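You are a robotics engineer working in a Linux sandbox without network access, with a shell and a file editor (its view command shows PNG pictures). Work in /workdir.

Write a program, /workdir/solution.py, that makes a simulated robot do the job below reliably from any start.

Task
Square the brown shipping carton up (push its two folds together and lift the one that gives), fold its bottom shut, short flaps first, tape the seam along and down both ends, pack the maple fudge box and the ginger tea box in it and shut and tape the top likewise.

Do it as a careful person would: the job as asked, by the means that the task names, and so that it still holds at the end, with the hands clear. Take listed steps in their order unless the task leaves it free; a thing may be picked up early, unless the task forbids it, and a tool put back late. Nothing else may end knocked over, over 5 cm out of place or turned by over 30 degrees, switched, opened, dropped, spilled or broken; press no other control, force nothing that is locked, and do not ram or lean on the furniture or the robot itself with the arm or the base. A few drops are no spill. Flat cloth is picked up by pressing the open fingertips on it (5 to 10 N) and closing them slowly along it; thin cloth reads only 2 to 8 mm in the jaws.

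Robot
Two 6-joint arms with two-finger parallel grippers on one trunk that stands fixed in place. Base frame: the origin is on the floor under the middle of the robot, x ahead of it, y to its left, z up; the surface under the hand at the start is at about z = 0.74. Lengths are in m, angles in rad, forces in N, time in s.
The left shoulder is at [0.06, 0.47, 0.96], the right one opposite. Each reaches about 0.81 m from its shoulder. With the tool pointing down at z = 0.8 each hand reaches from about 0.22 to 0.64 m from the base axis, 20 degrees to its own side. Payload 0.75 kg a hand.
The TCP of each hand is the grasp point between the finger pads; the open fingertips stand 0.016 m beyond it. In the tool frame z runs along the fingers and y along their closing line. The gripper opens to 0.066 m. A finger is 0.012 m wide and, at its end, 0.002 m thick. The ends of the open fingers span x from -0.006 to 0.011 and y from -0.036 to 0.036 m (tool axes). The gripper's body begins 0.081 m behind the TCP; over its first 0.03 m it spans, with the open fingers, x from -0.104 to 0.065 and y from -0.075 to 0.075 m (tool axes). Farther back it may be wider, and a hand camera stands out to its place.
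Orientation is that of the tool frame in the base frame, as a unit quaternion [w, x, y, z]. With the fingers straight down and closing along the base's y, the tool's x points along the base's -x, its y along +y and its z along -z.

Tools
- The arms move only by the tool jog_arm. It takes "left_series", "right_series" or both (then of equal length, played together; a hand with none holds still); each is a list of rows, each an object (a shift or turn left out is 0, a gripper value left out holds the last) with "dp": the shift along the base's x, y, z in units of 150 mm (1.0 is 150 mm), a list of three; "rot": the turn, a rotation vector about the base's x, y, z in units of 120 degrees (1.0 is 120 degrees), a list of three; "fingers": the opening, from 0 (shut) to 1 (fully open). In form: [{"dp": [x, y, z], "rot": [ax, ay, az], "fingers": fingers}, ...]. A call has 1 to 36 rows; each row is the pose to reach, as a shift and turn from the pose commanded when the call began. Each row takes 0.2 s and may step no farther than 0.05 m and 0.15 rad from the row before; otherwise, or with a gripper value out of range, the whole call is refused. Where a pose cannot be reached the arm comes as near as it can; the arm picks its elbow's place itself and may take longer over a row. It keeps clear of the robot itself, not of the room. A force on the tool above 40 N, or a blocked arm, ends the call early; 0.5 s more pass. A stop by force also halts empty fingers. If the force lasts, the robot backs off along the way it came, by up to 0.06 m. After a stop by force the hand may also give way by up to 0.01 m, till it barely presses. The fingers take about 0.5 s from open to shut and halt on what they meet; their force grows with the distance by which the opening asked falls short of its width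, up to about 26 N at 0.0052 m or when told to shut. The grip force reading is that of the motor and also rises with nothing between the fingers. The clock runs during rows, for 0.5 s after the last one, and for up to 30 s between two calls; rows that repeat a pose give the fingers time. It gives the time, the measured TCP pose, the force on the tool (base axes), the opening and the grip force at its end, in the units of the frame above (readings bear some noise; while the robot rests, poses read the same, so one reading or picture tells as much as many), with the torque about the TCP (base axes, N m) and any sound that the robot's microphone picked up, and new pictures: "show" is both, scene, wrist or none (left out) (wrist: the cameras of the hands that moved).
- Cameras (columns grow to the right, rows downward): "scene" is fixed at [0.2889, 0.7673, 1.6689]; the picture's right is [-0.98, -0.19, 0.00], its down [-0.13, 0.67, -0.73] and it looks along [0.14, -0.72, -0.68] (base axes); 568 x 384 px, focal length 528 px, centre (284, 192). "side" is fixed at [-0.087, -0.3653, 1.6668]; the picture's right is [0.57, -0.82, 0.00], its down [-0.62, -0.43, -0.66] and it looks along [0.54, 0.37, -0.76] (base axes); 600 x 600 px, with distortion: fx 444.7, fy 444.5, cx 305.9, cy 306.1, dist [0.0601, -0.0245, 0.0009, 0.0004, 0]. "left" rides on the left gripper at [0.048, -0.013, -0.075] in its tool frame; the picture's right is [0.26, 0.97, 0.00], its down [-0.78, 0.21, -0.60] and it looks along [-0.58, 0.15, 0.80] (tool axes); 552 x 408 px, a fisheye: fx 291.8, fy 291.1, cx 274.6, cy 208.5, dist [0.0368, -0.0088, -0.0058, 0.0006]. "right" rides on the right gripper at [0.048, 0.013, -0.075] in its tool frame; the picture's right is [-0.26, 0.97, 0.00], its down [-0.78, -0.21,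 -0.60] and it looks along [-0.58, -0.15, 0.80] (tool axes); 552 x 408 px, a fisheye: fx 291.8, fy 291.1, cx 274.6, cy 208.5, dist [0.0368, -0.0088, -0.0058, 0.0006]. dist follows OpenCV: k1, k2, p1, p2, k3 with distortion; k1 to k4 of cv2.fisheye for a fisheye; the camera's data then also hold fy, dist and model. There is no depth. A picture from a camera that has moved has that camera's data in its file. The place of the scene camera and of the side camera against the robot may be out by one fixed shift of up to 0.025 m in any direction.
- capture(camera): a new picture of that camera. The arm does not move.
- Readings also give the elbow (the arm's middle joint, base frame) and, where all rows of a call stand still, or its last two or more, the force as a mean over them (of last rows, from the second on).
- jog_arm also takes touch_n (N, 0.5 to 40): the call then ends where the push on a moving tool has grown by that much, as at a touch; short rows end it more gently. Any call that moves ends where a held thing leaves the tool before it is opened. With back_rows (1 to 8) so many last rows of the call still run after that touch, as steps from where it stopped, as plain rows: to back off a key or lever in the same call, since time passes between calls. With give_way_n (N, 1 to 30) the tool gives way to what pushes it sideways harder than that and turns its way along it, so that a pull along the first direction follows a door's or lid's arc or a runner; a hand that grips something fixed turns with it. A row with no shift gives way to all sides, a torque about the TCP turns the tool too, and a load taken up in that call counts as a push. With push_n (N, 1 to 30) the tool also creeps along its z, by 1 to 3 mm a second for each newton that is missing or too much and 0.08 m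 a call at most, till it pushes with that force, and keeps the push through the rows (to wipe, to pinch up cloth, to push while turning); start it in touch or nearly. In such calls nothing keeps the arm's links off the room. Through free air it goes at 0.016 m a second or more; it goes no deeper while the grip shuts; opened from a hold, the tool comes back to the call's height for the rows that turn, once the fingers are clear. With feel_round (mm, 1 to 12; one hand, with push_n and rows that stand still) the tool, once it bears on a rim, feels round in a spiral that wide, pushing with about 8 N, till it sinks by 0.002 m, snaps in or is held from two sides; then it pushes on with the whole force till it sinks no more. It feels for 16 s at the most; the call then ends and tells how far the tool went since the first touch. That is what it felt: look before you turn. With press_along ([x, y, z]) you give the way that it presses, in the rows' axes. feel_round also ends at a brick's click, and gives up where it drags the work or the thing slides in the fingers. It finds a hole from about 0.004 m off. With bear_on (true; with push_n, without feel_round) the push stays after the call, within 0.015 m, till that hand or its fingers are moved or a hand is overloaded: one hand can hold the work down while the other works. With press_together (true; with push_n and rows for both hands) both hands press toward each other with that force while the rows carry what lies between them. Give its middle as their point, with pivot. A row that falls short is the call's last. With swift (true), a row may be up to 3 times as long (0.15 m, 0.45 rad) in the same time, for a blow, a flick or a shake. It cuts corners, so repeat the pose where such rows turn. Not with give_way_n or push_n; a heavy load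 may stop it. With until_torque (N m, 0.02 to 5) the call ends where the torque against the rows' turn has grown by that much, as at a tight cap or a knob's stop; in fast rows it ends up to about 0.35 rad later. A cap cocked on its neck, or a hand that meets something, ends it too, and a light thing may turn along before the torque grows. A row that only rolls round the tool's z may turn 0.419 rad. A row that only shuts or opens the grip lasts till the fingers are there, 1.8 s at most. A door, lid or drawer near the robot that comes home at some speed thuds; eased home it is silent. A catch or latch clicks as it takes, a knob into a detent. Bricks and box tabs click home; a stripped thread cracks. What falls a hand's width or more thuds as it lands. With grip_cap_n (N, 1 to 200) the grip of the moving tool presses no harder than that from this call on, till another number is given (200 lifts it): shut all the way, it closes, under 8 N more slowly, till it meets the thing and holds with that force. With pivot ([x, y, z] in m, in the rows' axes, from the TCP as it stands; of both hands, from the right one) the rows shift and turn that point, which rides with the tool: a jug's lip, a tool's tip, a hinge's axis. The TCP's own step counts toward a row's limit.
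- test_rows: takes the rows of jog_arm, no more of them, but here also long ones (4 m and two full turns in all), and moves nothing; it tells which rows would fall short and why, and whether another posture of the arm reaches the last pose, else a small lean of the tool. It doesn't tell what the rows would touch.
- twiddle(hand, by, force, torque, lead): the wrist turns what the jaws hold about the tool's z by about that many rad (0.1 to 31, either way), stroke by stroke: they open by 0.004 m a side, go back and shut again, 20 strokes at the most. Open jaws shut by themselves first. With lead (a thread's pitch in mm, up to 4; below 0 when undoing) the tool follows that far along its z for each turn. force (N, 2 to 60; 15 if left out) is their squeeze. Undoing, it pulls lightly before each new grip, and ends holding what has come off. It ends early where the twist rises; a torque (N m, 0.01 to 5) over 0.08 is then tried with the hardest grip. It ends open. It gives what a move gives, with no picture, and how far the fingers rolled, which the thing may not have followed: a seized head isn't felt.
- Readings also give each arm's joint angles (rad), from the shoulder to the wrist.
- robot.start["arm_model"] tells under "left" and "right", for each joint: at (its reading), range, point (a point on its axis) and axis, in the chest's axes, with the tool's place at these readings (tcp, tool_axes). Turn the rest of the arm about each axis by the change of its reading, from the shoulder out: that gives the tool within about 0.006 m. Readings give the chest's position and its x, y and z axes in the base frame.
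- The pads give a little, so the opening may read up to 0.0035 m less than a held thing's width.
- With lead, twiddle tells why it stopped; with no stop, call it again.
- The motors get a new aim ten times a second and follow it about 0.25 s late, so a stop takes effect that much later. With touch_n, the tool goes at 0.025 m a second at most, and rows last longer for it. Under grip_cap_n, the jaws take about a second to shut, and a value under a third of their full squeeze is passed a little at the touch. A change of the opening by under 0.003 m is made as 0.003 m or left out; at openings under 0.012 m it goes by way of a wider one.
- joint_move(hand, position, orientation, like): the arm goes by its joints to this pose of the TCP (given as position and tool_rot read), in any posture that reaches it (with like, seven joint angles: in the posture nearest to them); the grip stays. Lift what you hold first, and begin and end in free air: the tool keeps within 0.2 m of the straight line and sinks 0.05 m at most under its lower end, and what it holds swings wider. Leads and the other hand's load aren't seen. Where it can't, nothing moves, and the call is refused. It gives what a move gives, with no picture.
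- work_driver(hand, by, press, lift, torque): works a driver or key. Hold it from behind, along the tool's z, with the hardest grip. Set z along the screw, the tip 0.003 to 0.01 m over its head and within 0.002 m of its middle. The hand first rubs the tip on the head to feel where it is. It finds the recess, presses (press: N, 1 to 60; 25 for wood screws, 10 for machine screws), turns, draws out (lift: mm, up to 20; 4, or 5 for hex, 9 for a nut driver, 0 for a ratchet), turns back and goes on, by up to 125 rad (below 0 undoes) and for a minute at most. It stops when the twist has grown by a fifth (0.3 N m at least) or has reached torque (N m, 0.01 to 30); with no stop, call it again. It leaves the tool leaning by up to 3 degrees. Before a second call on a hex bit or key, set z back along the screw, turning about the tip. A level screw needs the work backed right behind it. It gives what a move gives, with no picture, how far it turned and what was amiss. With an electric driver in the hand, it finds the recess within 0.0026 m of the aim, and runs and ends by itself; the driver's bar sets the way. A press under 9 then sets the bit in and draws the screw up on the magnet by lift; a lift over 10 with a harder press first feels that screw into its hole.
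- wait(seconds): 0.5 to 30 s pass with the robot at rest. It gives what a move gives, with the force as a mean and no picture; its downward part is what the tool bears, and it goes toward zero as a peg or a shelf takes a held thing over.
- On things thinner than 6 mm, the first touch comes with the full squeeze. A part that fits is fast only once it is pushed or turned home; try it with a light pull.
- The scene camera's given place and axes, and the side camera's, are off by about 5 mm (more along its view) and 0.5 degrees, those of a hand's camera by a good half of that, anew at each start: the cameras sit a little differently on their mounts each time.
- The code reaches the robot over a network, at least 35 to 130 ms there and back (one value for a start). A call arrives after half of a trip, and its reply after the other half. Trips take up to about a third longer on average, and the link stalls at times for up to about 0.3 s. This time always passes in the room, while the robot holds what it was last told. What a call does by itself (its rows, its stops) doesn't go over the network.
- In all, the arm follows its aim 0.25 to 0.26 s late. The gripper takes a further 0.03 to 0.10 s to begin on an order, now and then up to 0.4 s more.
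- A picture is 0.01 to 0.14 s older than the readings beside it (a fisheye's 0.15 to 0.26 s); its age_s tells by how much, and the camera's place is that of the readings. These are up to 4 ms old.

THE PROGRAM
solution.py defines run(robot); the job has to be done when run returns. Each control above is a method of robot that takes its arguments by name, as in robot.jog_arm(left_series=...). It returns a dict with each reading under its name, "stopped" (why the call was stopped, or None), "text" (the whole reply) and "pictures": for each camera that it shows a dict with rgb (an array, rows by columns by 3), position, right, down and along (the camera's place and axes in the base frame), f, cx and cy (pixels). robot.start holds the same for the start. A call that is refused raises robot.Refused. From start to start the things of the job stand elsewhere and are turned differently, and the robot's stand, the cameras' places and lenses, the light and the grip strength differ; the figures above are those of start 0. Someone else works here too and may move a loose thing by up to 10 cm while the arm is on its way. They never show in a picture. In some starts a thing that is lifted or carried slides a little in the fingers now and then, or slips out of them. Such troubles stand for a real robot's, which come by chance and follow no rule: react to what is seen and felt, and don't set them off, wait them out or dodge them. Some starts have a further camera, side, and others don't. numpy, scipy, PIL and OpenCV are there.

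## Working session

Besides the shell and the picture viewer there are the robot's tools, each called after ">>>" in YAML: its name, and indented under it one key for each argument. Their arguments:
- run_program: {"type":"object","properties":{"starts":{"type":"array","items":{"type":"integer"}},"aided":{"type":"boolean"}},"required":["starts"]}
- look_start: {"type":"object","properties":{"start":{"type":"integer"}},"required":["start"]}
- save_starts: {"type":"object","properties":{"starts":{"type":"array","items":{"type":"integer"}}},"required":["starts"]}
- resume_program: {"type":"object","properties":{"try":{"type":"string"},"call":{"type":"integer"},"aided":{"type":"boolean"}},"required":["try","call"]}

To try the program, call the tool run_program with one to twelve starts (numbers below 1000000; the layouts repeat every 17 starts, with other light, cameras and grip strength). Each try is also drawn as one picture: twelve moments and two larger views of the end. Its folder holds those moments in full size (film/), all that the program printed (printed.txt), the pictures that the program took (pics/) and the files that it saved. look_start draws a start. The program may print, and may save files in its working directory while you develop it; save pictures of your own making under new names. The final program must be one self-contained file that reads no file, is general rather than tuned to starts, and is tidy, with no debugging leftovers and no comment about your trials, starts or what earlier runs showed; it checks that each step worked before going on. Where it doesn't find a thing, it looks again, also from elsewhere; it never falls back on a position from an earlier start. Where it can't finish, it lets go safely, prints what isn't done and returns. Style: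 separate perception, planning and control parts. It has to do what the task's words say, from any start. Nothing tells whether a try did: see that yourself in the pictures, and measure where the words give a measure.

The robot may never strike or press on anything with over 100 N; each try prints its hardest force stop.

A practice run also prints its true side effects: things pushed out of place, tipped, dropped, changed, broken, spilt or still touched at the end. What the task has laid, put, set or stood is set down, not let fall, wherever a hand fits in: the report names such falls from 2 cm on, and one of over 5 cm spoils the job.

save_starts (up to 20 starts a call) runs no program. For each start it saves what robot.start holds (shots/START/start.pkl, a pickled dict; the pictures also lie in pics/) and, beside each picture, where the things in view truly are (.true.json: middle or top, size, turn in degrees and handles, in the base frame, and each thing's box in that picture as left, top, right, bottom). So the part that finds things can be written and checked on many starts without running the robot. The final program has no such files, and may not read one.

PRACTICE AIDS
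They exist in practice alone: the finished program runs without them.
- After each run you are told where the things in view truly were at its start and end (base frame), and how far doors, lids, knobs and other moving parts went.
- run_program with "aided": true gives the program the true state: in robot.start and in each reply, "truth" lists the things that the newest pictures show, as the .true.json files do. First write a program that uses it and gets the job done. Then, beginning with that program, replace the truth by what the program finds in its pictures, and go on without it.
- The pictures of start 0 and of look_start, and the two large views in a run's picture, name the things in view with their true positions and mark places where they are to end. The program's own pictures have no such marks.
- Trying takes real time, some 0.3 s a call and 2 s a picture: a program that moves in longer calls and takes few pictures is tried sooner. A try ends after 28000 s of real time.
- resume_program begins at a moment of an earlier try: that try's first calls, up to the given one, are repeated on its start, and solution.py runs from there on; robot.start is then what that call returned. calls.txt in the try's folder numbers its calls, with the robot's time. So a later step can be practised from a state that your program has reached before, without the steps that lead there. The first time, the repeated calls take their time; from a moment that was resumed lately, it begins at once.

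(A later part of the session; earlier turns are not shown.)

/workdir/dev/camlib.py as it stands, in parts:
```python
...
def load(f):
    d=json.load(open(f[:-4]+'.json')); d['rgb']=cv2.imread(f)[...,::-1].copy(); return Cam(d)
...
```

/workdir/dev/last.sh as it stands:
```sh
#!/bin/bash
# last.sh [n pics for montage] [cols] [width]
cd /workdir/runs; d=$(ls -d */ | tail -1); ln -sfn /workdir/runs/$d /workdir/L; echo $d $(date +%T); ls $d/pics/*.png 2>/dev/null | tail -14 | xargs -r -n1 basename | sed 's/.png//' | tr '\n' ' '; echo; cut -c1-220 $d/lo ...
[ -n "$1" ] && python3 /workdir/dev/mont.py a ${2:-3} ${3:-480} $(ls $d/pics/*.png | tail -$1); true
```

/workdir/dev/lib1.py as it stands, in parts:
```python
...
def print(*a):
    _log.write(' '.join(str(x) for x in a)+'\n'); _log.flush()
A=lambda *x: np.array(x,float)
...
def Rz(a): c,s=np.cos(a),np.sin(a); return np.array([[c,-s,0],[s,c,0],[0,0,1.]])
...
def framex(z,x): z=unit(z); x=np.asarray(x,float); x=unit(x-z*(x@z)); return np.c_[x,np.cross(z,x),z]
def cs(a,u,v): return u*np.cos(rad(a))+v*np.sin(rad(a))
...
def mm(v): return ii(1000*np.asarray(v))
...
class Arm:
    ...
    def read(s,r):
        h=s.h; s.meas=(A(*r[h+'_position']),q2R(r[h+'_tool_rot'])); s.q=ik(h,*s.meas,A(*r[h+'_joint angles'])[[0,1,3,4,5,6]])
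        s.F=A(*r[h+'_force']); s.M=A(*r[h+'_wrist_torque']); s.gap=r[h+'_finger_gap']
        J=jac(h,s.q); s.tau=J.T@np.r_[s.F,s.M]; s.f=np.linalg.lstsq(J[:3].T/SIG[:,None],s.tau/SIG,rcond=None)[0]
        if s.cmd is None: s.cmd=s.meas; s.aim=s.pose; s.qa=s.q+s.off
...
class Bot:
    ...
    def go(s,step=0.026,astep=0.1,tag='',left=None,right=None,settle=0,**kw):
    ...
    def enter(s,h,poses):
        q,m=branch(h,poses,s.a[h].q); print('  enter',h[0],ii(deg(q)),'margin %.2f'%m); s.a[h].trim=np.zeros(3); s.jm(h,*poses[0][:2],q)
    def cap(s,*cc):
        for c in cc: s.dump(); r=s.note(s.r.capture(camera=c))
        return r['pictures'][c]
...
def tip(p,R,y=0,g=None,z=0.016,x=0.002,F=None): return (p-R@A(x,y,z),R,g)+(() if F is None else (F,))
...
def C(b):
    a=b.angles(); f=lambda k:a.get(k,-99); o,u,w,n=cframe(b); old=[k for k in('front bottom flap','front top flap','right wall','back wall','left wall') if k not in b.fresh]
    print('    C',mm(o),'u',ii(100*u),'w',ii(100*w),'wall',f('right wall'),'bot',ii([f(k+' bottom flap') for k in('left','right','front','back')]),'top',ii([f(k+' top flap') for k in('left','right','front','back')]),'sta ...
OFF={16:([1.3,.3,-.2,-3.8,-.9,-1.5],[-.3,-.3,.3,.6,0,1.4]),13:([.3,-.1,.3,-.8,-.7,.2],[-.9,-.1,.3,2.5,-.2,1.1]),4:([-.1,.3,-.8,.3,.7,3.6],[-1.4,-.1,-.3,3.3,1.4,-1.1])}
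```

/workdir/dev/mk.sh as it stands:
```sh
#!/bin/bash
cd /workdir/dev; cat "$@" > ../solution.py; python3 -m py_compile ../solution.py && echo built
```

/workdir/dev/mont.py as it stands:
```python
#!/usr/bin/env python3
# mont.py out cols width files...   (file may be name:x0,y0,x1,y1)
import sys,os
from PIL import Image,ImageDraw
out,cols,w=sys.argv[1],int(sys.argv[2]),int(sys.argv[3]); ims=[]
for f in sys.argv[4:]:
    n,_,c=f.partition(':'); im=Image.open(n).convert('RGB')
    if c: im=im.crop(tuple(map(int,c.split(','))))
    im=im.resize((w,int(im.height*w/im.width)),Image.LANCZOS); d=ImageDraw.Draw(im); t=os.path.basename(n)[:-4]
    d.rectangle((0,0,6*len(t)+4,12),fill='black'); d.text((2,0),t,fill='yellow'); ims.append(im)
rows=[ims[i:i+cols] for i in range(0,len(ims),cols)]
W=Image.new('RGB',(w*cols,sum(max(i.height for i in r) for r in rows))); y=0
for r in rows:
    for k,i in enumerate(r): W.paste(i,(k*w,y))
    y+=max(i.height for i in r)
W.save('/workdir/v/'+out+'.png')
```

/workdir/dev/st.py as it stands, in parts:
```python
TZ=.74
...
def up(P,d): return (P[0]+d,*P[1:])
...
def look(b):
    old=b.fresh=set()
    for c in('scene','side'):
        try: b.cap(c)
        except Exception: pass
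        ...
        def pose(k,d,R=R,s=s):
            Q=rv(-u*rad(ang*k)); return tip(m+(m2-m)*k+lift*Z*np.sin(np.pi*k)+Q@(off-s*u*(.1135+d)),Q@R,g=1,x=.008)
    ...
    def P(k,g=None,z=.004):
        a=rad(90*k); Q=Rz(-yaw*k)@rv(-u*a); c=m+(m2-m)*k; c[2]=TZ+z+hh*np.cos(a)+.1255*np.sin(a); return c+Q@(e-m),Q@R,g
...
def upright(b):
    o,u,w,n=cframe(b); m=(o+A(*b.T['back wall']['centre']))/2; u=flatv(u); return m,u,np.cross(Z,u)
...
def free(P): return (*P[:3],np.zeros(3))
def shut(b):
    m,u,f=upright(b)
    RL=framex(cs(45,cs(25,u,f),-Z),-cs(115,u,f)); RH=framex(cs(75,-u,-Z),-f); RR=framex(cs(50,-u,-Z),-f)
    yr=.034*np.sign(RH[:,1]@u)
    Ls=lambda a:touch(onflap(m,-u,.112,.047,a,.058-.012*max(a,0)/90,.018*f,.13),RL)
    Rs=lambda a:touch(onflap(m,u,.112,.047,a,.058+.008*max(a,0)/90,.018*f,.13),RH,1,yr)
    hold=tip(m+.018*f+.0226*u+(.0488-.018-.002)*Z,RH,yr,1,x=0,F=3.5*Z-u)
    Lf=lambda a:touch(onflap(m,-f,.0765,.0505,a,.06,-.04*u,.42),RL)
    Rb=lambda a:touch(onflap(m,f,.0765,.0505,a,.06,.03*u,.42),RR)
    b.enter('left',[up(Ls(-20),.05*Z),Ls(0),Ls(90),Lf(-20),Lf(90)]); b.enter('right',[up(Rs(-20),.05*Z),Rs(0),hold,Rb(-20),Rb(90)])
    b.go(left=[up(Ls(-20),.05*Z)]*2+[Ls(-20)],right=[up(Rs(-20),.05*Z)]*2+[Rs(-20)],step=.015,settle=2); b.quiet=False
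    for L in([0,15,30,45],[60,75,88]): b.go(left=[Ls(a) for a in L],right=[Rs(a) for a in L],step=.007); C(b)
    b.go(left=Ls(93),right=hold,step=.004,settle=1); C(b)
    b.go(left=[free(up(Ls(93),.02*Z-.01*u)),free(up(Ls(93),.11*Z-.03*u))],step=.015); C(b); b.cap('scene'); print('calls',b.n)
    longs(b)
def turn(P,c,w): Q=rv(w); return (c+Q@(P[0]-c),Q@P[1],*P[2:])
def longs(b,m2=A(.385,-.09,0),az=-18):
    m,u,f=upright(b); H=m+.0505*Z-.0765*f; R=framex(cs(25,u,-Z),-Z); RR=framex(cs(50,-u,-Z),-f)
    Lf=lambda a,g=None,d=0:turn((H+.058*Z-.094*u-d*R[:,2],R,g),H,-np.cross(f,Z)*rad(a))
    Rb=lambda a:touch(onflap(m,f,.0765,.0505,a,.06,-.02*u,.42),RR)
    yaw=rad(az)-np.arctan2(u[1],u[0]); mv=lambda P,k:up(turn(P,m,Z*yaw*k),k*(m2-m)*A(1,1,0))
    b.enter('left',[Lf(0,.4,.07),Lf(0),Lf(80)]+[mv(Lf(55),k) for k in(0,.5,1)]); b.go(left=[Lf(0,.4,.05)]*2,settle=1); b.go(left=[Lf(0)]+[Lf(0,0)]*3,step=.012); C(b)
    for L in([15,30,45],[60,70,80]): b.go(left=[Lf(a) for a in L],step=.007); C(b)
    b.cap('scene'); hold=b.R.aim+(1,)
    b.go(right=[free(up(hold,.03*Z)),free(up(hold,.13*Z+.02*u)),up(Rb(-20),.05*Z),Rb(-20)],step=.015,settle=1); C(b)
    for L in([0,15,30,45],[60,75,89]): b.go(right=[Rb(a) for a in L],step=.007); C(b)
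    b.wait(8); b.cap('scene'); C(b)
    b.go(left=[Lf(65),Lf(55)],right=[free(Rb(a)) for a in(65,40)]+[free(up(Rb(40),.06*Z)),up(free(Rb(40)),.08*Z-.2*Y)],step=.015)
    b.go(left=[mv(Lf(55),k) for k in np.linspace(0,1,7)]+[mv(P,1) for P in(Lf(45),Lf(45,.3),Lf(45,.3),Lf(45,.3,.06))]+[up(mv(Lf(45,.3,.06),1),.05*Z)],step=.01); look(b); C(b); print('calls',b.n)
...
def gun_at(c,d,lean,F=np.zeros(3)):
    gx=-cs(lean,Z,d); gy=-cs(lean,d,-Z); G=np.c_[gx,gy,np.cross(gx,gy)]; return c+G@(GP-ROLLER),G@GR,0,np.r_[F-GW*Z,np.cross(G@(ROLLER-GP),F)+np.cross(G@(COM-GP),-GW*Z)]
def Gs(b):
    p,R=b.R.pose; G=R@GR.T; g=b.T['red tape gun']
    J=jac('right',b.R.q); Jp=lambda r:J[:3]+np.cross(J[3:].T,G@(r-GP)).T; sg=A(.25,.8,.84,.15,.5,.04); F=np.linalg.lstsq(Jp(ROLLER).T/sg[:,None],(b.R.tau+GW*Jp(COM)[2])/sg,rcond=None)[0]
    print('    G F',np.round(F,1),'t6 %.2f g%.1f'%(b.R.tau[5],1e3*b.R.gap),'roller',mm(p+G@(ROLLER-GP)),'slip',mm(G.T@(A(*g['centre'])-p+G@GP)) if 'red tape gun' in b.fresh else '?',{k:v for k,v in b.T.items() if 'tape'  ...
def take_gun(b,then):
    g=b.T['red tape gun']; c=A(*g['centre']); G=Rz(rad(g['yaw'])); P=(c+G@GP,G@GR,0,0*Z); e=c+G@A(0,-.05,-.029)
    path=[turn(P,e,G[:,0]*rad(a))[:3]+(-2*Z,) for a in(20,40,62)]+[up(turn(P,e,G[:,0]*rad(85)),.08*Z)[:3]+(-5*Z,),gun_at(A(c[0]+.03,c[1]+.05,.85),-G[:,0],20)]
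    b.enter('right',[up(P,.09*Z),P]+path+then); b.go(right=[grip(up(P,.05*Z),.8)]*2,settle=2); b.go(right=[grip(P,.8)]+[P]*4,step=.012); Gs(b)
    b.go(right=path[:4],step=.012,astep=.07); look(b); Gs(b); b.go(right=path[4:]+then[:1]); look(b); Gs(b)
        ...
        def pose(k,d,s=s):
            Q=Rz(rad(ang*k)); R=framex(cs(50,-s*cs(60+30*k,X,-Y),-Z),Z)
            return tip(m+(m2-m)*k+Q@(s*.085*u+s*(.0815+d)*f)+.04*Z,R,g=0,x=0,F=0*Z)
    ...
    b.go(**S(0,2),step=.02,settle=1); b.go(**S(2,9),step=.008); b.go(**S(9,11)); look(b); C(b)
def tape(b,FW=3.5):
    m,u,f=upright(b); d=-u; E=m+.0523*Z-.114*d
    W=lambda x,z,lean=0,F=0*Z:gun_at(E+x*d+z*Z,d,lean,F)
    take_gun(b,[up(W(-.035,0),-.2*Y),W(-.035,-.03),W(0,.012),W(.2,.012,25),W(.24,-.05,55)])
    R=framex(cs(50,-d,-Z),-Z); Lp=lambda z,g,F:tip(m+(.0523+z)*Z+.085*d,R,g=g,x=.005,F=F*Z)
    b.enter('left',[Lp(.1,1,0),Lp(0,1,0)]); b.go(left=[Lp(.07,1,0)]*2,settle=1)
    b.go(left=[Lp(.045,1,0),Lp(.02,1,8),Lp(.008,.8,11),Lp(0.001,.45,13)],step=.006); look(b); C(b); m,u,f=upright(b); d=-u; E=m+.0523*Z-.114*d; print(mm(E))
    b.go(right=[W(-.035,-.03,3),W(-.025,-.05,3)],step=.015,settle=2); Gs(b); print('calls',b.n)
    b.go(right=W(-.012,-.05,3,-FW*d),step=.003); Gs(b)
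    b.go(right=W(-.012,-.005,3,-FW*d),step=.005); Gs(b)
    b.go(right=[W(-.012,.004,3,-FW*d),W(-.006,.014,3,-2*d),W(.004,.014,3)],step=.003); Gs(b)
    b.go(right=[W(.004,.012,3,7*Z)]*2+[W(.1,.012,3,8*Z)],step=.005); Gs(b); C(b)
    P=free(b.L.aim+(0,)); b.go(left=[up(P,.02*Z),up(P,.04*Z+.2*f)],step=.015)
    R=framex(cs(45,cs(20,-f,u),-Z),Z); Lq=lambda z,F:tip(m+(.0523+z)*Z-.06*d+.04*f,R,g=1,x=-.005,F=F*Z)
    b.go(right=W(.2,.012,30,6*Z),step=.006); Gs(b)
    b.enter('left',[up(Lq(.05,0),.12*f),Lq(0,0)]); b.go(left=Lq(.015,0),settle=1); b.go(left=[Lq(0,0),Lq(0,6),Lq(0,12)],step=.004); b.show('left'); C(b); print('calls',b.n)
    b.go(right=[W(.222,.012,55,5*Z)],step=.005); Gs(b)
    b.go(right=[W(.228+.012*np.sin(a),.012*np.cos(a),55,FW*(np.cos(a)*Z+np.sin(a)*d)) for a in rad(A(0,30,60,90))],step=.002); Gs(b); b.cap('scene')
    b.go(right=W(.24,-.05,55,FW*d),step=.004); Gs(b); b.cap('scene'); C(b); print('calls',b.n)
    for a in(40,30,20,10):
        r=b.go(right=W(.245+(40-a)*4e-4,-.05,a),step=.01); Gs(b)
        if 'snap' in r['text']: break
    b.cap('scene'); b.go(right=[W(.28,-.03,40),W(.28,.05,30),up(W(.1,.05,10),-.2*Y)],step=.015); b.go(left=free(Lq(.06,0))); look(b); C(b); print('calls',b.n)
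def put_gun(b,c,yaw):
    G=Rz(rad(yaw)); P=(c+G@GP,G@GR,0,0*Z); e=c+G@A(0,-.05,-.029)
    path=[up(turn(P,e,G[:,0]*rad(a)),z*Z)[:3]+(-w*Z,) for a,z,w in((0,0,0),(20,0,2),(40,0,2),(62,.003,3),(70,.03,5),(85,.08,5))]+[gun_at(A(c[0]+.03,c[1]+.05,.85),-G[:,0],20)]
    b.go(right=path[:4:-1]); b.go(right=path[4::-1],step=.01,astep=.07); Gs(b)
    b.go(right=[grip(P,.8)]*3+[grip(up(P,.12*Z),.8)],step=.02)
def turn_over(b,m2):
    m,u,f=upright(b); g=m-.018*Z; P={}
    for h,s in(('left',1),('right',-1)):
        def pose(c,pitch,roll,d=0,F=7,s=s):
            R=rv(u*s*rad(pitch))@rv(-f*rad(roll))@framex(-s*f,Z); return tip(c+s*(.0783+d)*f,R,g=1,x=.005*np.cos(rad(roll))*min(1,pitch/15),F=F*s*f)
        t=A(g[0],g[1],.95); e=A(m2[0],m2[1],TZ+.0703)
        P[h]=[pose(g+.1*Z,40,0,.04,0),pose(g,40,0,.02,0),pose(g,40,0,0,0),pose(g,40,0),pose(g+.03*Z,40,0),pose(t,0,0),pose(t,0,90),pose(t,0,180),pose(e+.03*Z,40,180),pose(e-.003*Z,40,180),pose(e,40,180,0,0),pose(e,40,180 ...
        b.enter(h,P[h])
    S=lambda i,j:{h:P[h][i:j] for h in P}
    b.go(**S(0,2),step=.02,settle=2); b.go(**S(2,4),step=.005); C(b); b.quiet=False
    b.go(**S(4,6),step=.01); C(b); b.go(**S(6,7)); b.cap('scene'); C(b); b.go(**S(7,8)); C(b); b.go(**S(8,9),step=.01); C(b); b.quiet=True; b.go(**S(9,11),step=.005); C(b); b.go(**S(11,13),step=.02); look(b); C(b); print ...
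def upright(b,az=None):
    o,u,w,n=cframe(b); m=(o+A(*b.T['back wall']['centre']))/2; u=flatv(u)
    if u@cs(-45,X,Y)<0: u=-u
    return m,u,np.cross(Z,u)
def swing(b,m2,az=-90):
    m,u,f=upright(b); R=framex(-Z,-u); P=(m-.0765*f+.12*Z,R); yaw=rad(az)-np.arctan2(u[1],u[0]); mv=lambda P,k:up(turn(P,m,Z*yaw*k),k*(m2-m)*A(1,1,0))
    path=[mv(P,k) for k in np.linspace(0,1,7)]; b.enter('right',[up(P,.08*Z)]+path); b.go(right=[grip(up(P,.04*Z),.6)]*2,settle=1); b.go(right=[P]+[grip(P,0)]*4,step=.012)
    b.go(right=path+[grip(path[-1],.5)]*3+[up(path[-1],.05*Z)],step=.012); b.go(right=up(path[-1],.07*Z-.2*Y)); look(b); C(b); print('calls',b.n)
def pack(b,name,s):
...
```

```bash
cd /workdir
cd dev && python3 - <<'EOF'
s=open('st.py').read()
s=s.replace("g=m-.018*Z; P={}","g=m+.002*Z; P={}").replace("e=A(m2[0],m2[1],TZ+.0703)","e=A(m2[0],m2[1],TZ+.0503)")
i=s.index("        P[h]=[pose(g+.1*Z,40"); j=s.index("\n",i)
s=s[:i]+"        P[h]=[pose(g+.1*Z,0,0,.03,0),pose(g,0,0,.015,0),pose(g,0,0,0,0),pose(g,0,0),pose(g+.03*Z,0,0),pose(t,0,0),pose(t,0,90),pose(t,0,180),pose(e+.06*Z,0,180),pose(e-.002*Z,20,180),pose(e,20,180,0,0),pose(e,20,180,.02,0),pose(e+.18*Z,30,180,.04,0)]"+s[j:]
s=s.replace("b.go(**S(9,11),step=.005); C(b);","b.go(**S(9,10),step=.005); C(b); b.go(**S(10,11));")
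open('st.py','w').write(s)
EOF
cat > e23.py <<'EOF'
def main(robot):
    b=Bot(robot,OFF[4],('049_start4',141)); b.quiet=True
    turn_over(b,A(.41,-.06)); swing(b,A(.4,.02,0)); pack(b,'maple fudge box',1); pack(b,'ginger tea box',-1)
EOF
./mk.sh lib1.py st.py e23.py
```

```text
built
```

>>> resume_program:
  try: "049_start4"
  call: 141
  aided: true

```text
start 4: the program ran to its end; ended at 408 s after 56 calls; force stops 0; side effects: parcel tray was pushed out of place; picture: runs/052_start4/film.png
truly, at the start (base frame, m): brown shipping carton middle [0.447, -0.125, 0.742], turned -91.0 degrees; maple fudge box middle [0.535, 0.16, 0.78], turned -136.0 degrees; brown shipping carton inside top [0.403, -0.124, 0.818], turned -91.0 degrees; ginger tea box middle [0.454, 0.244, 0.779], turned -136.0 degrees; treat tray middle [0.492, 0.204, 0.745], turned -136.0 degrees; brown shipping carton back bottom flap middle [0.355, -0.273, 0.751], turned to 0.0 degrees (shut 90.0, open 0.0); brown shipping carton front bottom flap middle [0.359, -0.123, 0.742], turned to 0.0 degrees (shut 90.0, open 0.0); brown shipping carton left bottom flap middle [0.363, -0.088, 0.748], turned to 0.0 degrees (shut 90.0, open 0.0); brown shipping carton right bottom flap middle [0.358, -0.308, 0.744], turned to -0.0 degrees (shut 90.0, open 0.0); brown shipping carton back wall middle [0.444, -0.275, 0.751], turned to 178.0 degrees (shut 90.0, open 0.0); brown shipping carton left wall middle [0.448, -0.09, 0.748], turned to 2.0 degrees (shut 90.0, open 0.0); brown shipping carton right wall middle [0.443, -0.311, 0.744], turned to 2.0 degrees (shut 90.0, open 0.0); brown shipping carton left top flap middle [0.533, -0.092, 0.748], turned to 0.0 degrees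 (shut 90.0, open 0.0); brown shipping carton back top flap middle [0.532, -0.277, 0.751], turned to 0.0 degrees (shut 90.0, open 0.0); brown shipping carton front top flap middle [0.536, -0.128, 0.742], turned to 0.0 degrees (shut 90.0, open 0.0); brown shipping carton right top flap middle [0.528, -0.312, 0.744], turned to -0.0 degrees (shut 90.0, open 0.0)
truly, at the end (base frame, m): brown shipping carton middle [0.325, 0.012, 0.792], turned 92.0 degrees; maple fudge box middle [0.443, 0.019, 0.783], turned 92.0 degrees; brown shipping carton inside top [0.402, 0.015, 0.748], turned 92.0 degrees; ginger tea box middle [0.373, 0.008, 0.782], turned 91.0 degrees; brown shipping carton front top flap middle [0.326, 0.012, 0.881], turned to 0.8 degrees (shut 90.0, open 0.0); brown shipping carton back top flap middle [0.479, 0.021, 0.881], turned to -1.3 degrees (shut 90.0, open 0.0); brown shipping carton right top flap middle [0.397, 0.128, 0.877], turned to -0.0 degrees (shut 90.0, open 0.0); brown shipping carton left top flap middle [0.407, -0.095, 0.877], turned to 0.0 degrees (shut 90.0, open 0.0); brown shipping carton back wall middle [0.478, 0.021, 0.792], turned to 91.0 degrees (shut 90.0, open 0.0); brown shipping carton right wall middle [0.397, 0.128, 0.792], turned to 89.0 degrees (shut 90.0, open 0.0); brown shipping carton left wall middle [0.407, -0.095, 0.792], turned to 89.0 degrees (shut 90.0, open 0.0); brown shipping carton front bottom flap middle [0.363, 0.013, 0.742], turned to 90.2 degrees (shut 90.0, open 0.0); brown shipping carton right bottom flap middle [0.399, 0.09, 0.746], turned to 89.8 degrees (shut 90.0, open 0.0); brown shipping carton back bottom flap middle [0.44, 0.019, 0.742], turned to 90.1 degrees (shut 90.0, open 0.0); brown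 shipping carton left bottom flap middle [0.404, -0.057, 0.746], turned to 89.8 degrees (shut 90.0, open 0.0); treat tray middle [0.487, 0.377, 0.745], turned -140.0 degrees
truly, parts that move: brown shipping carton back bottom flap turns from 90 (shut) to 0 (open) degrees: 0 at the start, 0 to 90.3 on the way, 90.1 at the end; brown shipping carton front bottom flap turns from 90 (shut) to 0 (open) degrees: 0 at the start, 0 to 90.3 on the way, 90.2 at the end; brown shipping carton left bottom flap turns from 90 (shut) to 0 (open) degrees: 0 at the start, 0 to 90 on the way, 89.8 at the end; brown shipping carton right bottom flap turns from 90 (shut) to 0 (open) degrees: -0 at the start, -0 to 90 on the way, 89.8 at the end; brown shipping carton back wall turns from 90 (shut) to 0 (open) degrees: 178 at the start, 91 to 178 on the way, 91 at the end; brown shipping carton left wall turns from 90 (shut) to 0 (open) degrees: 2 at the start, 2 to 89 on the way, 89 at the end; brown shipping carton right wall turns from 90 (shut) to 0 (open) degrees: 2 at the start, 2 to 89 on the way, 89 at the end; brown shipping carton left top flap turns from 90 (shut) to 0 (open) degrees: 0 at the start, 0 to 0 on the way, 0 at the end
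```

```bash
cd /workdir && dev/last.sh | sed 's/ wall.*top/ top/'; python3 dev/mont.py a 4 400 $(for f in $(ls L/pics/*scene.png | tail -5); do echo $f:130,120,420,350; done) $(ls L/pics/*left.png | tail -3)
```

```text
052_start4/ 16:16:50
177_side 187_scene 193_scene 194_side 200_scene 201_side 204_left 210_left 215_scene 217_left 222_left 230_left 234_scene 236_left 
  enter l (31,33,102,110,70,42) margin 0.33
  enter r (13,23,121,102,81,35) margin 0.24
    C (410,-148,866) u (100,-5,0) w (0,0,-100) top (0,0,1,-1) 
320  l p(418,22,949) e(0,-1,-1) r(0,0,0) f(4,3,-4) g66.1
320  r p(410,-165,949) e(1,0,-1) r(0,0,0) f(4,-5,-3) g65.7
    C (410,-148,948) u (100,-5,0) w (1,0,-100) top (0,0,1,-1) 
324  l p(417,23,950) e(-1,0,0) r(1,0,-1) f(4,6,-3) g65.9
324  r p(409,-164,949) e(-1,1,-1) r(0,0,0) f(1,-7,-2) g65.7
    C (412,-148,948) u (-1,-1,100) w (100,-3,1) top (0,0,1,-1) 
328  l p(418,23,950) e(0,0,0) r(1,0,0) f(4,4,-2) g66.1
328  r p(408,-164,949) e(-1,1,-1) r(0,0,0) f(0,-6,-2) g65.7
    C (410,-148,950) u (-100,4,-1) w (-1,0,100) top (0,0,1,-1) 
330  l p(413,33,850) e(-1,-1,0) r(0,0,0) f(0,6,1) g66.1
330  r p(404,-155,850) e(-2,0,-1) r(0,0,0) f(-2,-7,2) g65.7
    C (406,-138,850) u (-100,4,-1) w (-1,0,100) top (0,0,1,-1) 
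    C (405,-136,792) u (-100,4,0) w (0,0,100) top (0,0,1,-1) 
    C (405,-136,792) u (-100,4,0) w (0,0,100) top (0,0,1,-1) 
calls 157
  enter r (44,25,68,0,87,46) margin 0.40
    C (325,12,792) u (-4,100,0) w (0,0,100) top (0,0,0,-1) 
calls 164
{'name': 'maple fudge box', 'centre': [0.527, 0.33, 0.78], 'size': [0.135, 0.048, 0.072], 'yaw': -140.0, 'tilt': 0, 'foot_top_z': [0.744, 0.816]}
  enter l (17,29,77,0,74,57) margin 0.19
362  l p(527,330,817) e(0,0,-1) r(0,0,0) f(1,0,4) g47.0
  ! far left 0.622
372  l p(425,20,900) e(1,3,-4) r(0,1,0) f(-4,5,-5) g47.0
[0.429, 0.021, 0.859]
374  l p(425,20,840) e(2,3,-3) r(0,0,0) f(-1,0,-2) g47.0
    C (325,12,792) u (-4,100,0) w (0,0,100) top (0,0,0,-1) 
[0.76, 0.84]
375  l p(429,20,838) e(5,3,4) r(0,-1,0) f(1,1,5) g47.0
    C (326,12,794) u (-4,100,0) w (1,0,100) top (0,0,0,-1) 
[0.758, 0.836]
376  l p(433,20,837) e(9,2,10) r(0,-1,0) f(2,1,10) g47.0
    C (326,12,796) u (-5,100,0) w (3,0,100) top (0,0,0,-1) 
[0.757, 0.836]
  ! far left 0.603
    C (325,12,792) u (-4,100,0) w (0,0,100) top (0,0,0,-1) 
{'name': 'maple fudge box', 'centre': [0.443, 0.019, 0.783], 'size': [0.135, 0.048, 0.072], 'yaw': 92.0, 'tilt': 0, 'foot_top_z': [0.747, 0.819]} 179
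{'name': 'ginger tea box', 'centre': [0.452, 0.419, 0.779], 'size': [0.125, 0.052, 0.07], 'yaw': -140.0, 'tilt': 0, 'foot_top_z': [0.744, 0.814]}
  enter l (7,13,103,0,64,47) margin 0.13
390  l p(452,419,815) e(0,0,-1) r(0,0,0) f(-2,0,1) g50.9
  ! far left 0.627
400  l p(378,15,902) e(-1,0,0) r(0,0,0) f(-4,5,-3) g50.9
[0.372, 0.014, 0.867]
402  l p(380,14,841) e(1,-1,0) r(0,0,0) f(1,0,0) g50.9
    C (325,12,792) u (-4,100,0) w (0,0,100) top (0,0,0,-1) 
[0.768, 0.845]
404  l p(381,13,838) e(2,-2,6) r(-1,0,0) f(-2,1,10) g50.9
    C (325,12,792) u (-4,100,0) w (0,0,100) top (0,0,1,-1) 
[0.764, 0.843]
404  l p(383,13,838) e(4,-3,14) r(-1,0,0) f(0,1,19) g50.9
    C (325,12,792) u (-4,100,0) w (0,0,100) top (0,0,2,-1) 
[0.764, 0.844]
  ! far left 0.608
    C (325,12,792) u (-4,100,0) w (0,0,100) top (0,0,1,-1) 
{'name': 'ginger tea box', 'centre': [0.373, 0.008, 0.782], 'size': [0.125, 0.052, 0.07], 'yaw': 91.0, 'tilt': 0, 'foot_top_z': [0.747, 0.817]} 197
```

View /workdir/v/a.png

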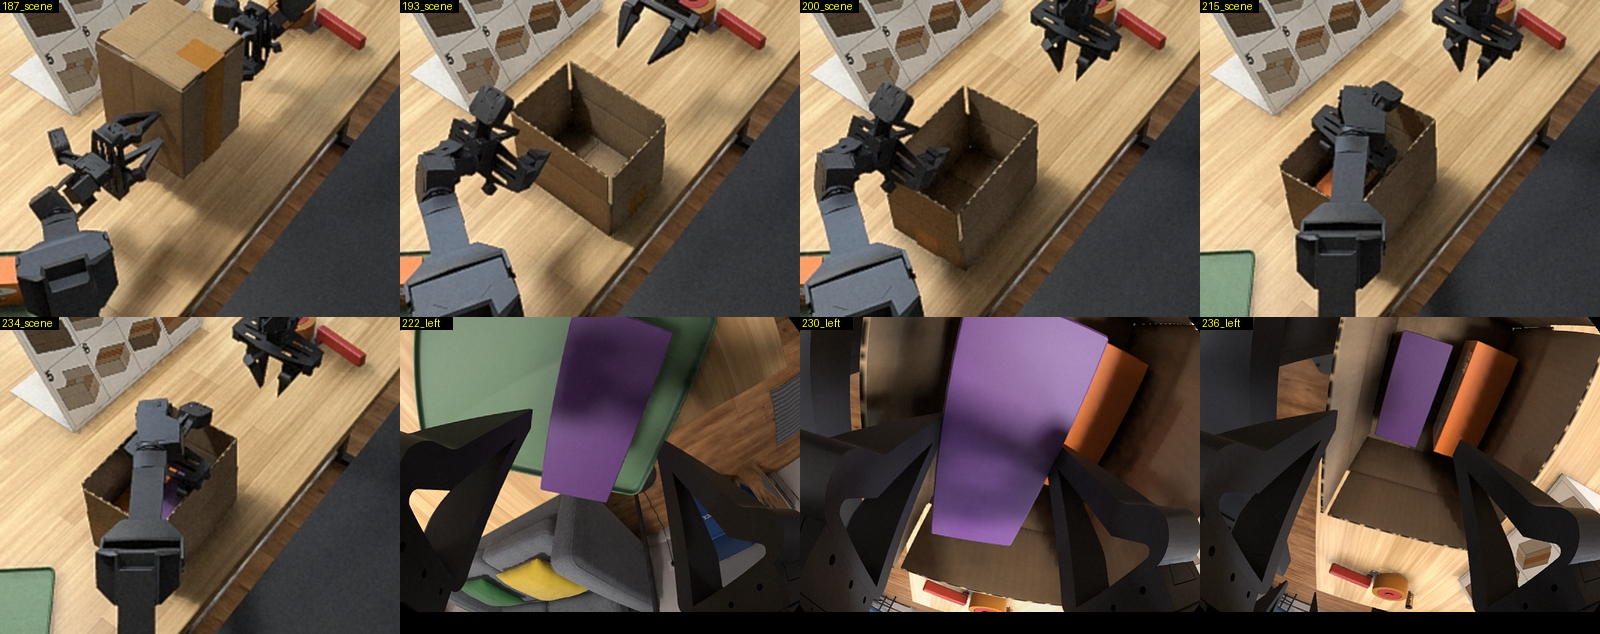

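```bash
cd /workdir
cd dev && python3 - <<'EOF'
s=open('st.py').read()
i=s.index("def tape(b"); j=s.index("def put_gun")
s=s[:i]+'''def tape(b):
    m,u,f=upright(b); d=-u; E=m+.0523*Z-.114*d; g0=b.T['red tape gun']; GP[0]=-.055
    def W(x,z,lean=0,F=0*Z,ph=0): P=gun_at(E+x*d+z*Z,d,lean,F); return (P[0],P[1]@Rz(rad(ph)),*P[2:])
    take_gun(b,[up(W(-.035,.03),-.2*Y),W(-.035,-.03),W(0,.012),W(.2,.012,25),W(.24,-.05,55)])
    R=framex(cs(50,-d,-Z),-Z); Lp=lambda z,g,F:tip(m+(.0523+z)*Z+.075*d,R,g=g,x=.005,F=F*Z)
    b.enter('left',[Lp(.1,1,0),Lp(0,1,0)]); b.go(left=[Lp(.07,1,0)]*2,settle=1)
    b.go(left=[Lp(.045,1,0),Lp(.02,1,8),Lp(.008,.8,11),Lp(0.001,.45,13)],step=.006); look(b); C(b); m,u,f=upright(b); d=-u; E=m+.0523*Z-.114*d; print(mm(E))
    b.go(right=[W(-.03,.03,0),W(-.025,-.045,-3)],step=.015,settle=2); Gs(b); print('calls',b.n); P=b.L.aim+(None,)
    b.go(right=[W(-.012,-.045,-3,-3*d),W(-.012,-.045,-3,-6*d,22)],left=[P+(13*Z,),P+(13*Z+3*d,)],step=.003,astep=.05); Gs(b); b.cap('scene')
    b.go(right=W(-.012,-.002,-3,-6*d,22),step=.004); Gs(b)
    b.go(right=[W(-.012,-.002,-3,-3*d,2),W(-.012,.016,-3,-3*d)],left=P+(13*Z,),step=.003,astep=.05); Gs(b); GP[0]-=.004
    b.go(right=[W(.006,.012,0,6*Z),W(.1,.012,3,7*Z)],step=.005); Gs(b)
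    b.go(left=[free(P),up(P,.04*Z),up(P,.04*Z),up(P,.05*Z+.2*f)],step=.015); C(b); print('calls',b.n)
    R=framex(cs(45,cs(20,-f,u),-Z),Z); Lq=lambda z,F,H=0:tip(m+(.0523+z)*Z-.03*d+.04*f,R,g=1,x=-.005,F=F*Z-H*d)
    b.go(right=W(.21,.012,30,7*Z),step=.008); Gs(b)
    b.enter('left',[up(Lq(.05,0),.12*f),Lq(0,0)]); b.go(left=[Lq(.05,0),Lq(.015,0)],settle=1); b.go(left=[Lq(0,0),Lq(0,10)],step=.004); print('calls',b.n)
    b.go(right=[W(.222,.012,40,7*Z),W(.238,.012,45,6*Z),W(.24,-.004,62,d)],step=.004); Gs(b)
    b.go(right=[W(.24,-.004,62,2*d),W(.24,-.004,62,6*d,-18)],left=Lq(0,10,2),astep=.05); Gs(b)
    b.go(right=W(.24,-.047,58,6*d,-20),step=.004); Gs(b); b.cap('scene'); print('calls',b.n)
    b.go(right=[W(.243,-.047,55)],left=Lq(0,10),astep=.05)
    for x,z,a in((.26,-.05,20),(.29,-.05,0),(.31,-.05,0),(.31,-.02,0),(.31,.01,0)):
        r=b.go(right=[W(x,z,a)]*3,step=.015); Gs(b)
        if 'snap' in r['text']: break
    b.go(right=[W(.29,.05,10),up(W(.1,.07,10),-.3*Y)],step=.015); b.go(left=[Lq(0,0),Lq(.05,0),up(Lq(.05,0),.1*f)])
    GP[0]-=.004; put_gun(b,A(*g0['centre']),g0['yaw']); look(b); C(b); print('calls',b.n)
'''+s[j:]
s=s.replace("def longs(b,m2=A(.385,-.09,0),az=-18)","def longs(b,m2=A(.41,-.075,0),az=-4)")
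open('st.py','w').write(s)
EOF
cat > e23.py <<'EOF'
def main(robot):
    b=Bot(robot,OFF[4],('052_start4',197)); b.quiet=True
    shut(b); b.quiet=True; tape(b)
EOF
sed -i 's/,step=.015,settle=2); b.quiet=False/,step=.015,settle=2)/' st.py; ./mk.sh lib1.py st.py e23.py
```

```text
built
```

>>> resume_program:
  try: "052_start4"
  call: 197
  aided: true

```text
start 4: the program ran to its end; ended at 581 s after 76 calls; force stops 1, the hardest at 45 N; side effects: parcel tray was pushed out of place; maple fudge box was let fall 3 cm into its place; picture: runs/053_start4/film.png
truly, at the start (base frame, m): brown shipping carton middle [0.447, -0.125, 0.742], turned -91.0 degrees; maple fudge box middle [0.535, 0.16, 0.78], turned -136.0 degrees; brown shipping carton inside top [0.403, -0.124, 0.818], turned -91.0 degrees; ginger tea box middle [0.454, 0.244, 0.779], turned -136.0 degrees; treat tray middle [0.492, 0.204, 0.745], turned -136.0 degrees; brown shipping carton back bottom flap middle [0.355, -0.273, 0.751], turned to 0.0 degrees (shut 90.0, open 0.0); brown shipping carton front bottom flap middle [0.359, -0.123, 0.742], turned to 0.0 degrees (shut 90.0, open 0.0); brown shipping carton left bottom flap middle [0.363, -0.088, 0.748], turned to 0.0 degrees (shut 90.0, open 0.0); brown shipping carton right bottom flap middle [0.358, -0.308, 0.744], turned to -0.0 degrees (shut 90.0, open 0.0); brown shipping carton back wall middle [0.444, -0.275, 0.751], turned to 178.0 degrees (shut 90.0, open 0.0); brown shipping carton left wall middle [0.448, -0.09, 0.748], turned to 2.0 degrees (shut 90.0, open 0.0); brown shipping carton right wall middle [0.443, -0.311, 0.744], turned to 2.0 degrees (shut 90.0, open 0.0); brown shipping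 carton left top flap middle [0.533, -0.092, 0.748], turned to 0.0 degrees (shut 90.0, open 0.0); brown shipping carton back top flap middle [0.532, -0.277, 0.751], turned to 0.0 degrees (shut 90.0, open 0.0); brown shipping carton front top flap middle [0.536, -0.128, 0.742], turned to 0.0 degrees (shut 90.0, open 0.0); brown shipping carton right top flap middle [0.528, -0.312, 0.744], turned to -0.0 degrees (shut 90.0, open 0.0)
truly, at the end (base frame, m): brown shipping carton middle [0.356, 0.008, 0.792], turned -169.0 degrees; maple fudge box middle [0.526, 0.358, 0.768], turned 176.0 degrees; brown shipping carton inside top [0.341, 0.083, 0.748], turned -169.0 degrees; ginger tea box middle [0.35, 0.056, 0.782], turned -174.0 degrees; brown shipping carton left top flap middle [0.412, 0.097, 0.841], turned to 87.8 degrees (shut 90.0, open 0.0); brown shipping carton left wall middle [0.449, 0.105, 0.792], turned to 89.0 degrees (shut 90.0, open 0.0); brown shipping carton front top flap middle [0.35, 0.037, 0.867], turned to 52.0 degrees (shut 90.0, open 0.0); brown shipping carton back top flap middle [0.329, 0.128, 0.867], turned to 52.1 degrees (shut 90.0, open 0.0); red tape gun middle [0.479, -0.556, 0.769], turned -12.0 degrees; brown shipping carton left bottom flap middle [0.412, 0.097, 0.745], turned to 89.7 degrees (shut 90.0, open 0.0); brown shipping carton back wall middle [0.324, 0.158, 0.792], turned to 91.0 degrees (shut 90.0, open 0.0); brown shipping carton front bottom flap middle [0.349, 0.045, 0.742], turned to 90.0 degrees (shut 90.0, open 0.0); brown shipping carton right top flap middle [0.267, 0.069, 0.841], turned to 87.8 degrees (shut 90.0, open 0.0); brown shipping carton back bottom flap middle [0.331, 0.12, 0.742], turned to 90.0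 degrees (shut 90.0, open 0.0); brown shipping carton right bottom flap middle [0.267, 0.069, 0.745], turned to 89.7 degrees (shut 90.0, open 0.0); brown shipping carton right wall middle [0.23, 0.061, 0.792], turned to 89.0 degrees (shut 90.0, open 0.0)
truly, parts that move: brown shipping carton back bottom flap turns from 90 (shut) to 0 (open) degrees: 0 at the start, 0 to 90.3 on the way, 90 at the end; brown shipping carton front bottom flap turns from 90 (shut) to 0 (open) degrees: 0 at the start, 0 to 90.2 on the way, 90 at the end; brown shipping carton left bottom flap turns from 90 (shut) to 0 (open) degrees: 0 at the start, 0 to 90 on the way, 89.7 at the end; brown shipping carton right bottom flap turns from 90 (shut) to 0 (open) degrees: -0 at the start, -0 to 90 on the way, 89.7 at the end; brown shipping carton back wall turns from 90 (shut) to 0 (open) degrees: 178 at the start, 90.9 to 178 on the way, 91 at the end; brown shipping carton left wall turns from 90 (shut) to 0 (open) degrees: 2 at the start, 2 to 89 on the way, 89 at the end; brown shipping carton right wall turns from 90 (shut) to 0 (open) degrees: 2 at the start, 2 to 89.1 on the way, 89 at the end; brown shipping carton left top flap turns from 90 (shut) to 0 (open) degrees: 0 at the start, 0 to 101.3 on the way, 87.8 at the end
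```

```bash
cd /workdir && dev/last.sh | sed 's/ wall.*top/ top/'; python3 dev/mont.py a 4 400 $(for f in $(ls L/pics/*scene.png | tail -8); do echo $f:130,120,420,350; done)
```

```text
053_start4/ 16:25:32
258_scene 264_scene 268_scene 269_side 275_scene 276_side 278_scene 279_side 284_scene 285_side 289_scene 304_scene 317_scene 318_side 
  enter l (33,5,117,52,26,19) margin -0.01
  enter r (42,28,68,12,74,37) margin 0.30
    C (327,9,792) u (-5,100,0) w (0,0,100) top (42,40,1,-1) 
    C (327,9,792) u (-6,100,0) w (0,0,100) top (88,88,1,-1) 
    C (327,9,792) u (-6,100,0) w (0,0,100) top (94,97,1,-1) 
    C (327,9,792) u (-6,100,0) w (0,0,100) top (92,93,1,-1) 
calls 208
  enter l (26,6,136,-83,-53,42) margin 0.35
    C (327,9,792) u (-6,100,0) w (0,0,100) top (92,93,-1,-1) 
    C (327,9,792) u (-6,100,0) w (0,0,100) top (92,93,42,-1) 
    C (326,7,792) u (-4,100,0) w (0,0,100) top (89,93,76,-1) 
  ! far right 0.603
    C (326,7,792) u (-4,100,0) w (0,0,100) top (89,88,75,-1) 
    C (323,6,792) u (-3,100,0) w (0,0,100) top (89,88,75,47) 
    C (323,6,792) u (-3,100,0) w (0,0,100) top (89,89,76,82) 
    C (323,6,792) u (-3,100,0) w (0,0,100) top (89,89,75,82) 
    C (406,-151,792) u (-100,10,0) w (0,0,100) top (87,87,42,46) 
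calls 226
  enter r (-15,12,115,0,53,-3) margin 0.12
    G F [-2.3  1.   8.3] t6 0.01 g21.8 roller (595,-634,770) slip (-1,1,0) 
    G F [ 1.   1.1 -0.2] t6 0.32 g21.8 roller (587,-664,817) slip (0,-1,2) 
    G F [-0.5  2.5 -2.1] t6 0.11 g21.8 roller (560,-284,879) slip (-2,3,4) 
  enter l (75,42,54,141,-72,-103) margin 0.39
    C (406,-149,792) u (-99,10,0) w (0,0,100) top (90,90,90,90) 
(526,-84,845)
    G F [-0.1  0.7  0.3] t6 0.08 g21.8 roller (553,-86,801) slip (3,1,3) 
calls 244
  !  heard: rip, snap, rip
    G F [ 6.7 -1.8  1. ] t6 -1.12 g27.5 roller (476,-75,823) slip (-2,21,3) 
  !  heard: snap, rip, rip
    G F [ 4.7 -1.7 -0.9] t6 -0.99 g27.7 roller (473,-73,865) slip (-3,22,3) 
    G F [ 0.7 -1.3  0.7] t6 -0.08 g22.1 roller (527,-73,860) slip (11,5,2) 
    G F [ 5.4 -2.3 -0.1] t6 -1.02 g27.4 roller (463,-95,837) slip (1,24,0) 
  !  heard: snap
    C (339,16,792) u (-99,-12,0) w (0,0,100) top (88,87,52,45) 
calls 250
    G F [-0.5 -2.7  0.5] t6 0.28 g21.8 roller (306,-68,836) slip (16,1,1) 
  enter l (34,25,97,55,35,98) margin 0.39
calls 255
    G F [ 0.5  1.  -1.1] t6 0.47 g21.8 roller (291,-58,839) slip (16,1,1) 
    G F [ 0.4  0.6 -0.6] t6 0.45 g21.8 roller (336,-73,899) slip (16,0,1) 
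    G F [ 0.1  0.5 -0.3] t6 0.41 g21.8 roller (345,-77,864) slip (16,0,1) 
calls 260
    G F [ 0.4  0.8 -3.1] t6 0.19 g21.8 roller (268,-58,789) slip (15,0,1) 
    G F [-0.6  3.  -2.2] t6 0.11 g21.8 roller (239,-53,794) slip (15,-1,0) 
    G F [-0.1 -0.6 -0.5] t6 0.07 g21.8 roller (218,-51,792) slip (14,-1,1) 
    G F [-0.2 -0.7 -0.6] t6 0.06 g21.8 roller (216,-52,821) slip (14,0,0) 
    G F [-0.2 -1.1 -0. ] t6 0.08 g21.8 roller (216,-51,852) slip (15,0,1) 
    G F [-4.   1.6  8.2] t6 0.02 g21.8 roller (594,-635,769) slip (13,2,2) 
    C (356,8,792) u (-98,-20,0) w (0,0,100) top (88,88,52,52) 
calls 273
```

View /workdir/v/a.png

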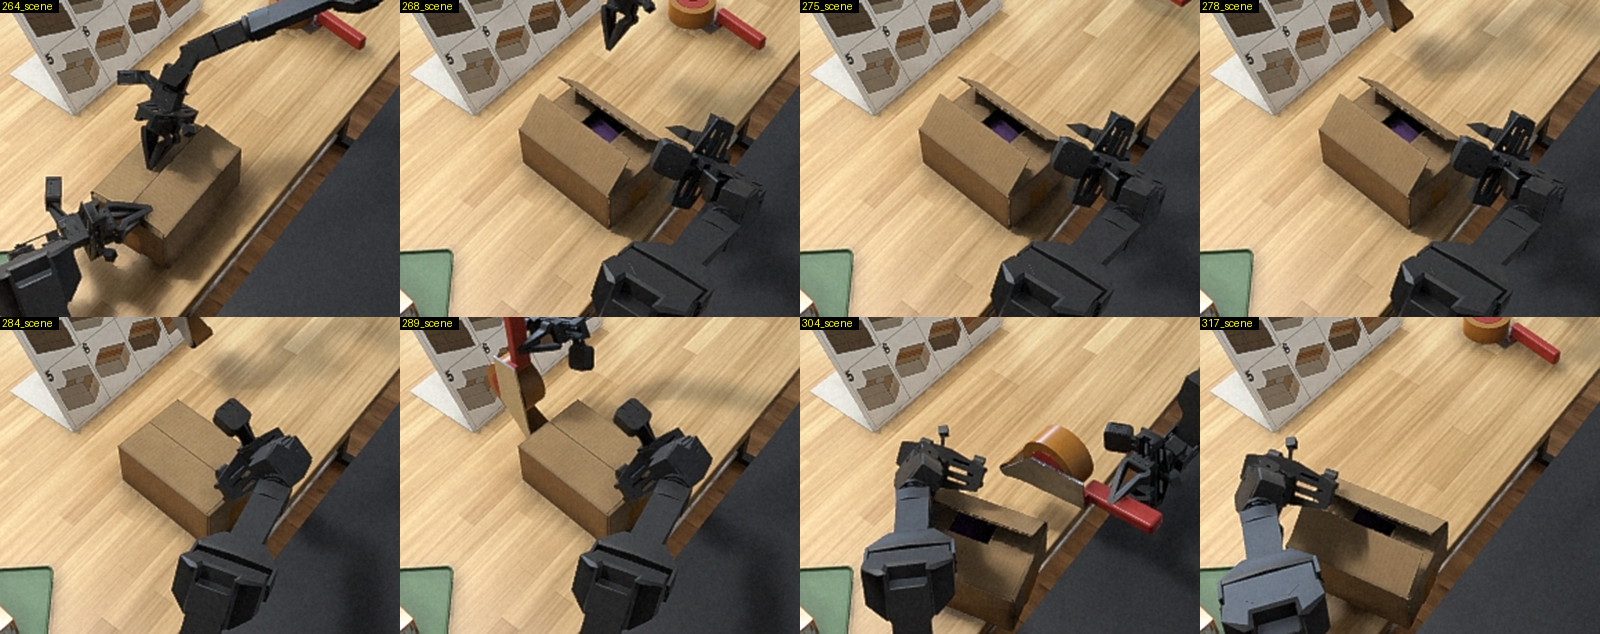

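```bash
cd /workdir
python3 dev/mont.py a 5 380 $(for i in $(seq 0 16); do ls shots/$i/pics/*scene.png; done); python3 - <<'EOF'
import json,glob,pickle,numpy as np
for i in range(17):
    T={}
    for f in glob.glob('/workdir/shots/%d/pics/*.true.json'%i):
        j=json.load(open(f)); j=j if isinstance(j,list) else j.get('things',j)
        for t in j: T[t['name']]=t
    s=pickle.load(open('/workdir/shots/%d/start.pkl'%i,'rb')); P=s['pictures']
    g=lambda n:('%d,%d,%d'%(T[n]['centre'][0]*1000,T[n]['centre'][1]*1000,T[n]['yaw']) if n in T else '-')
    print(i,'C',g('brown shipping carton'),T.get('brown shipping carton',{}).get('foot_top_z',[0])[0],'T',g('treat tray'),'G',g('red tape gun'),'L',g('carton leaflet'),'cam',np.round(P['scene']['position'],1),int(P['scene']['f']),'side' in P,[n for n in T if not any(k in n for k in('carton','box','tray','gun'))])
EOF
```

```text
0 C 501,-223,-74 0.74 T - G 493,-568,-5 L - cam [0.3 0.8 1.7] 527 True []
1 C 511,-210,-94 0.74 T 515,125,132 G - L - cam [ 0.2 -0.8  1.4] 484 True []
2 C 528,-190,-91 0.74 T 453,82,0 G - L - cam [ 0.3 -0.8  1.4] 488 True []
3 C 320,-175,-90 0.74 T 371,132,122 G 360,-570,0 L 660,-250,-90 cam [1.  0.1 1.4] 526 True []
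4 C 447,-125,-91 0.74 T 492,204,-136 G - L - cam [-0.1  0.6  1.9] 527 True []
5 C 472,-147,-69 0.74 T - G 509,-546,-24 L - cam [-0.3  0.7  1.9] 527 True []
6 C 309,-77,-67 0.74 T 335,209,8 G 338,-449,-1 L 681,-116,-100 cam [1.  0.5 1.7] 527 True []
7 C - 0 T - G - L - cam [-0.2  0.5  1.7] 411 True []
8 C - 0 T - G - L - cam [-0.2 -1.2  2. ] 527 True []
9 C 344,-110,-79 0.74 T 375,219,-80 G 409,-439,-7 L - cam [ 0.2 -0.6  1.5] 461 True []
10 C 430,-226,-114 0.74 T - G 434,-577,4 L 744,-366,-92 cam [-0.1  0.7  1.6] 507 True []
11 C 426,-159,-79 0.74 T 525,148,36 G - L - cam [0.1 0.4 1.6] 527 True []
12 C 316,-72,-73 0.74 T 481,251,21 G - L - cam [-0.2  0.4  1.6] 527 True []
13 C - 0 T - G - L - cam [ 0.3 -0.7  1.4] 454 True []
14 C 470,-25,-90 0.74 T 500,276,108 G 510,-419,0 L - cam [ 0.2 -0.7  1.8] 527 True []
15 C 356,-97,-87 0.74 T 478,179,87 G - L - cam [ 0.3 -0.7  1.5] 468 True []
16 C 444,-32,-85 0.74 T - G - L - cam [-0.   0.9  2. ] 503 True []
```

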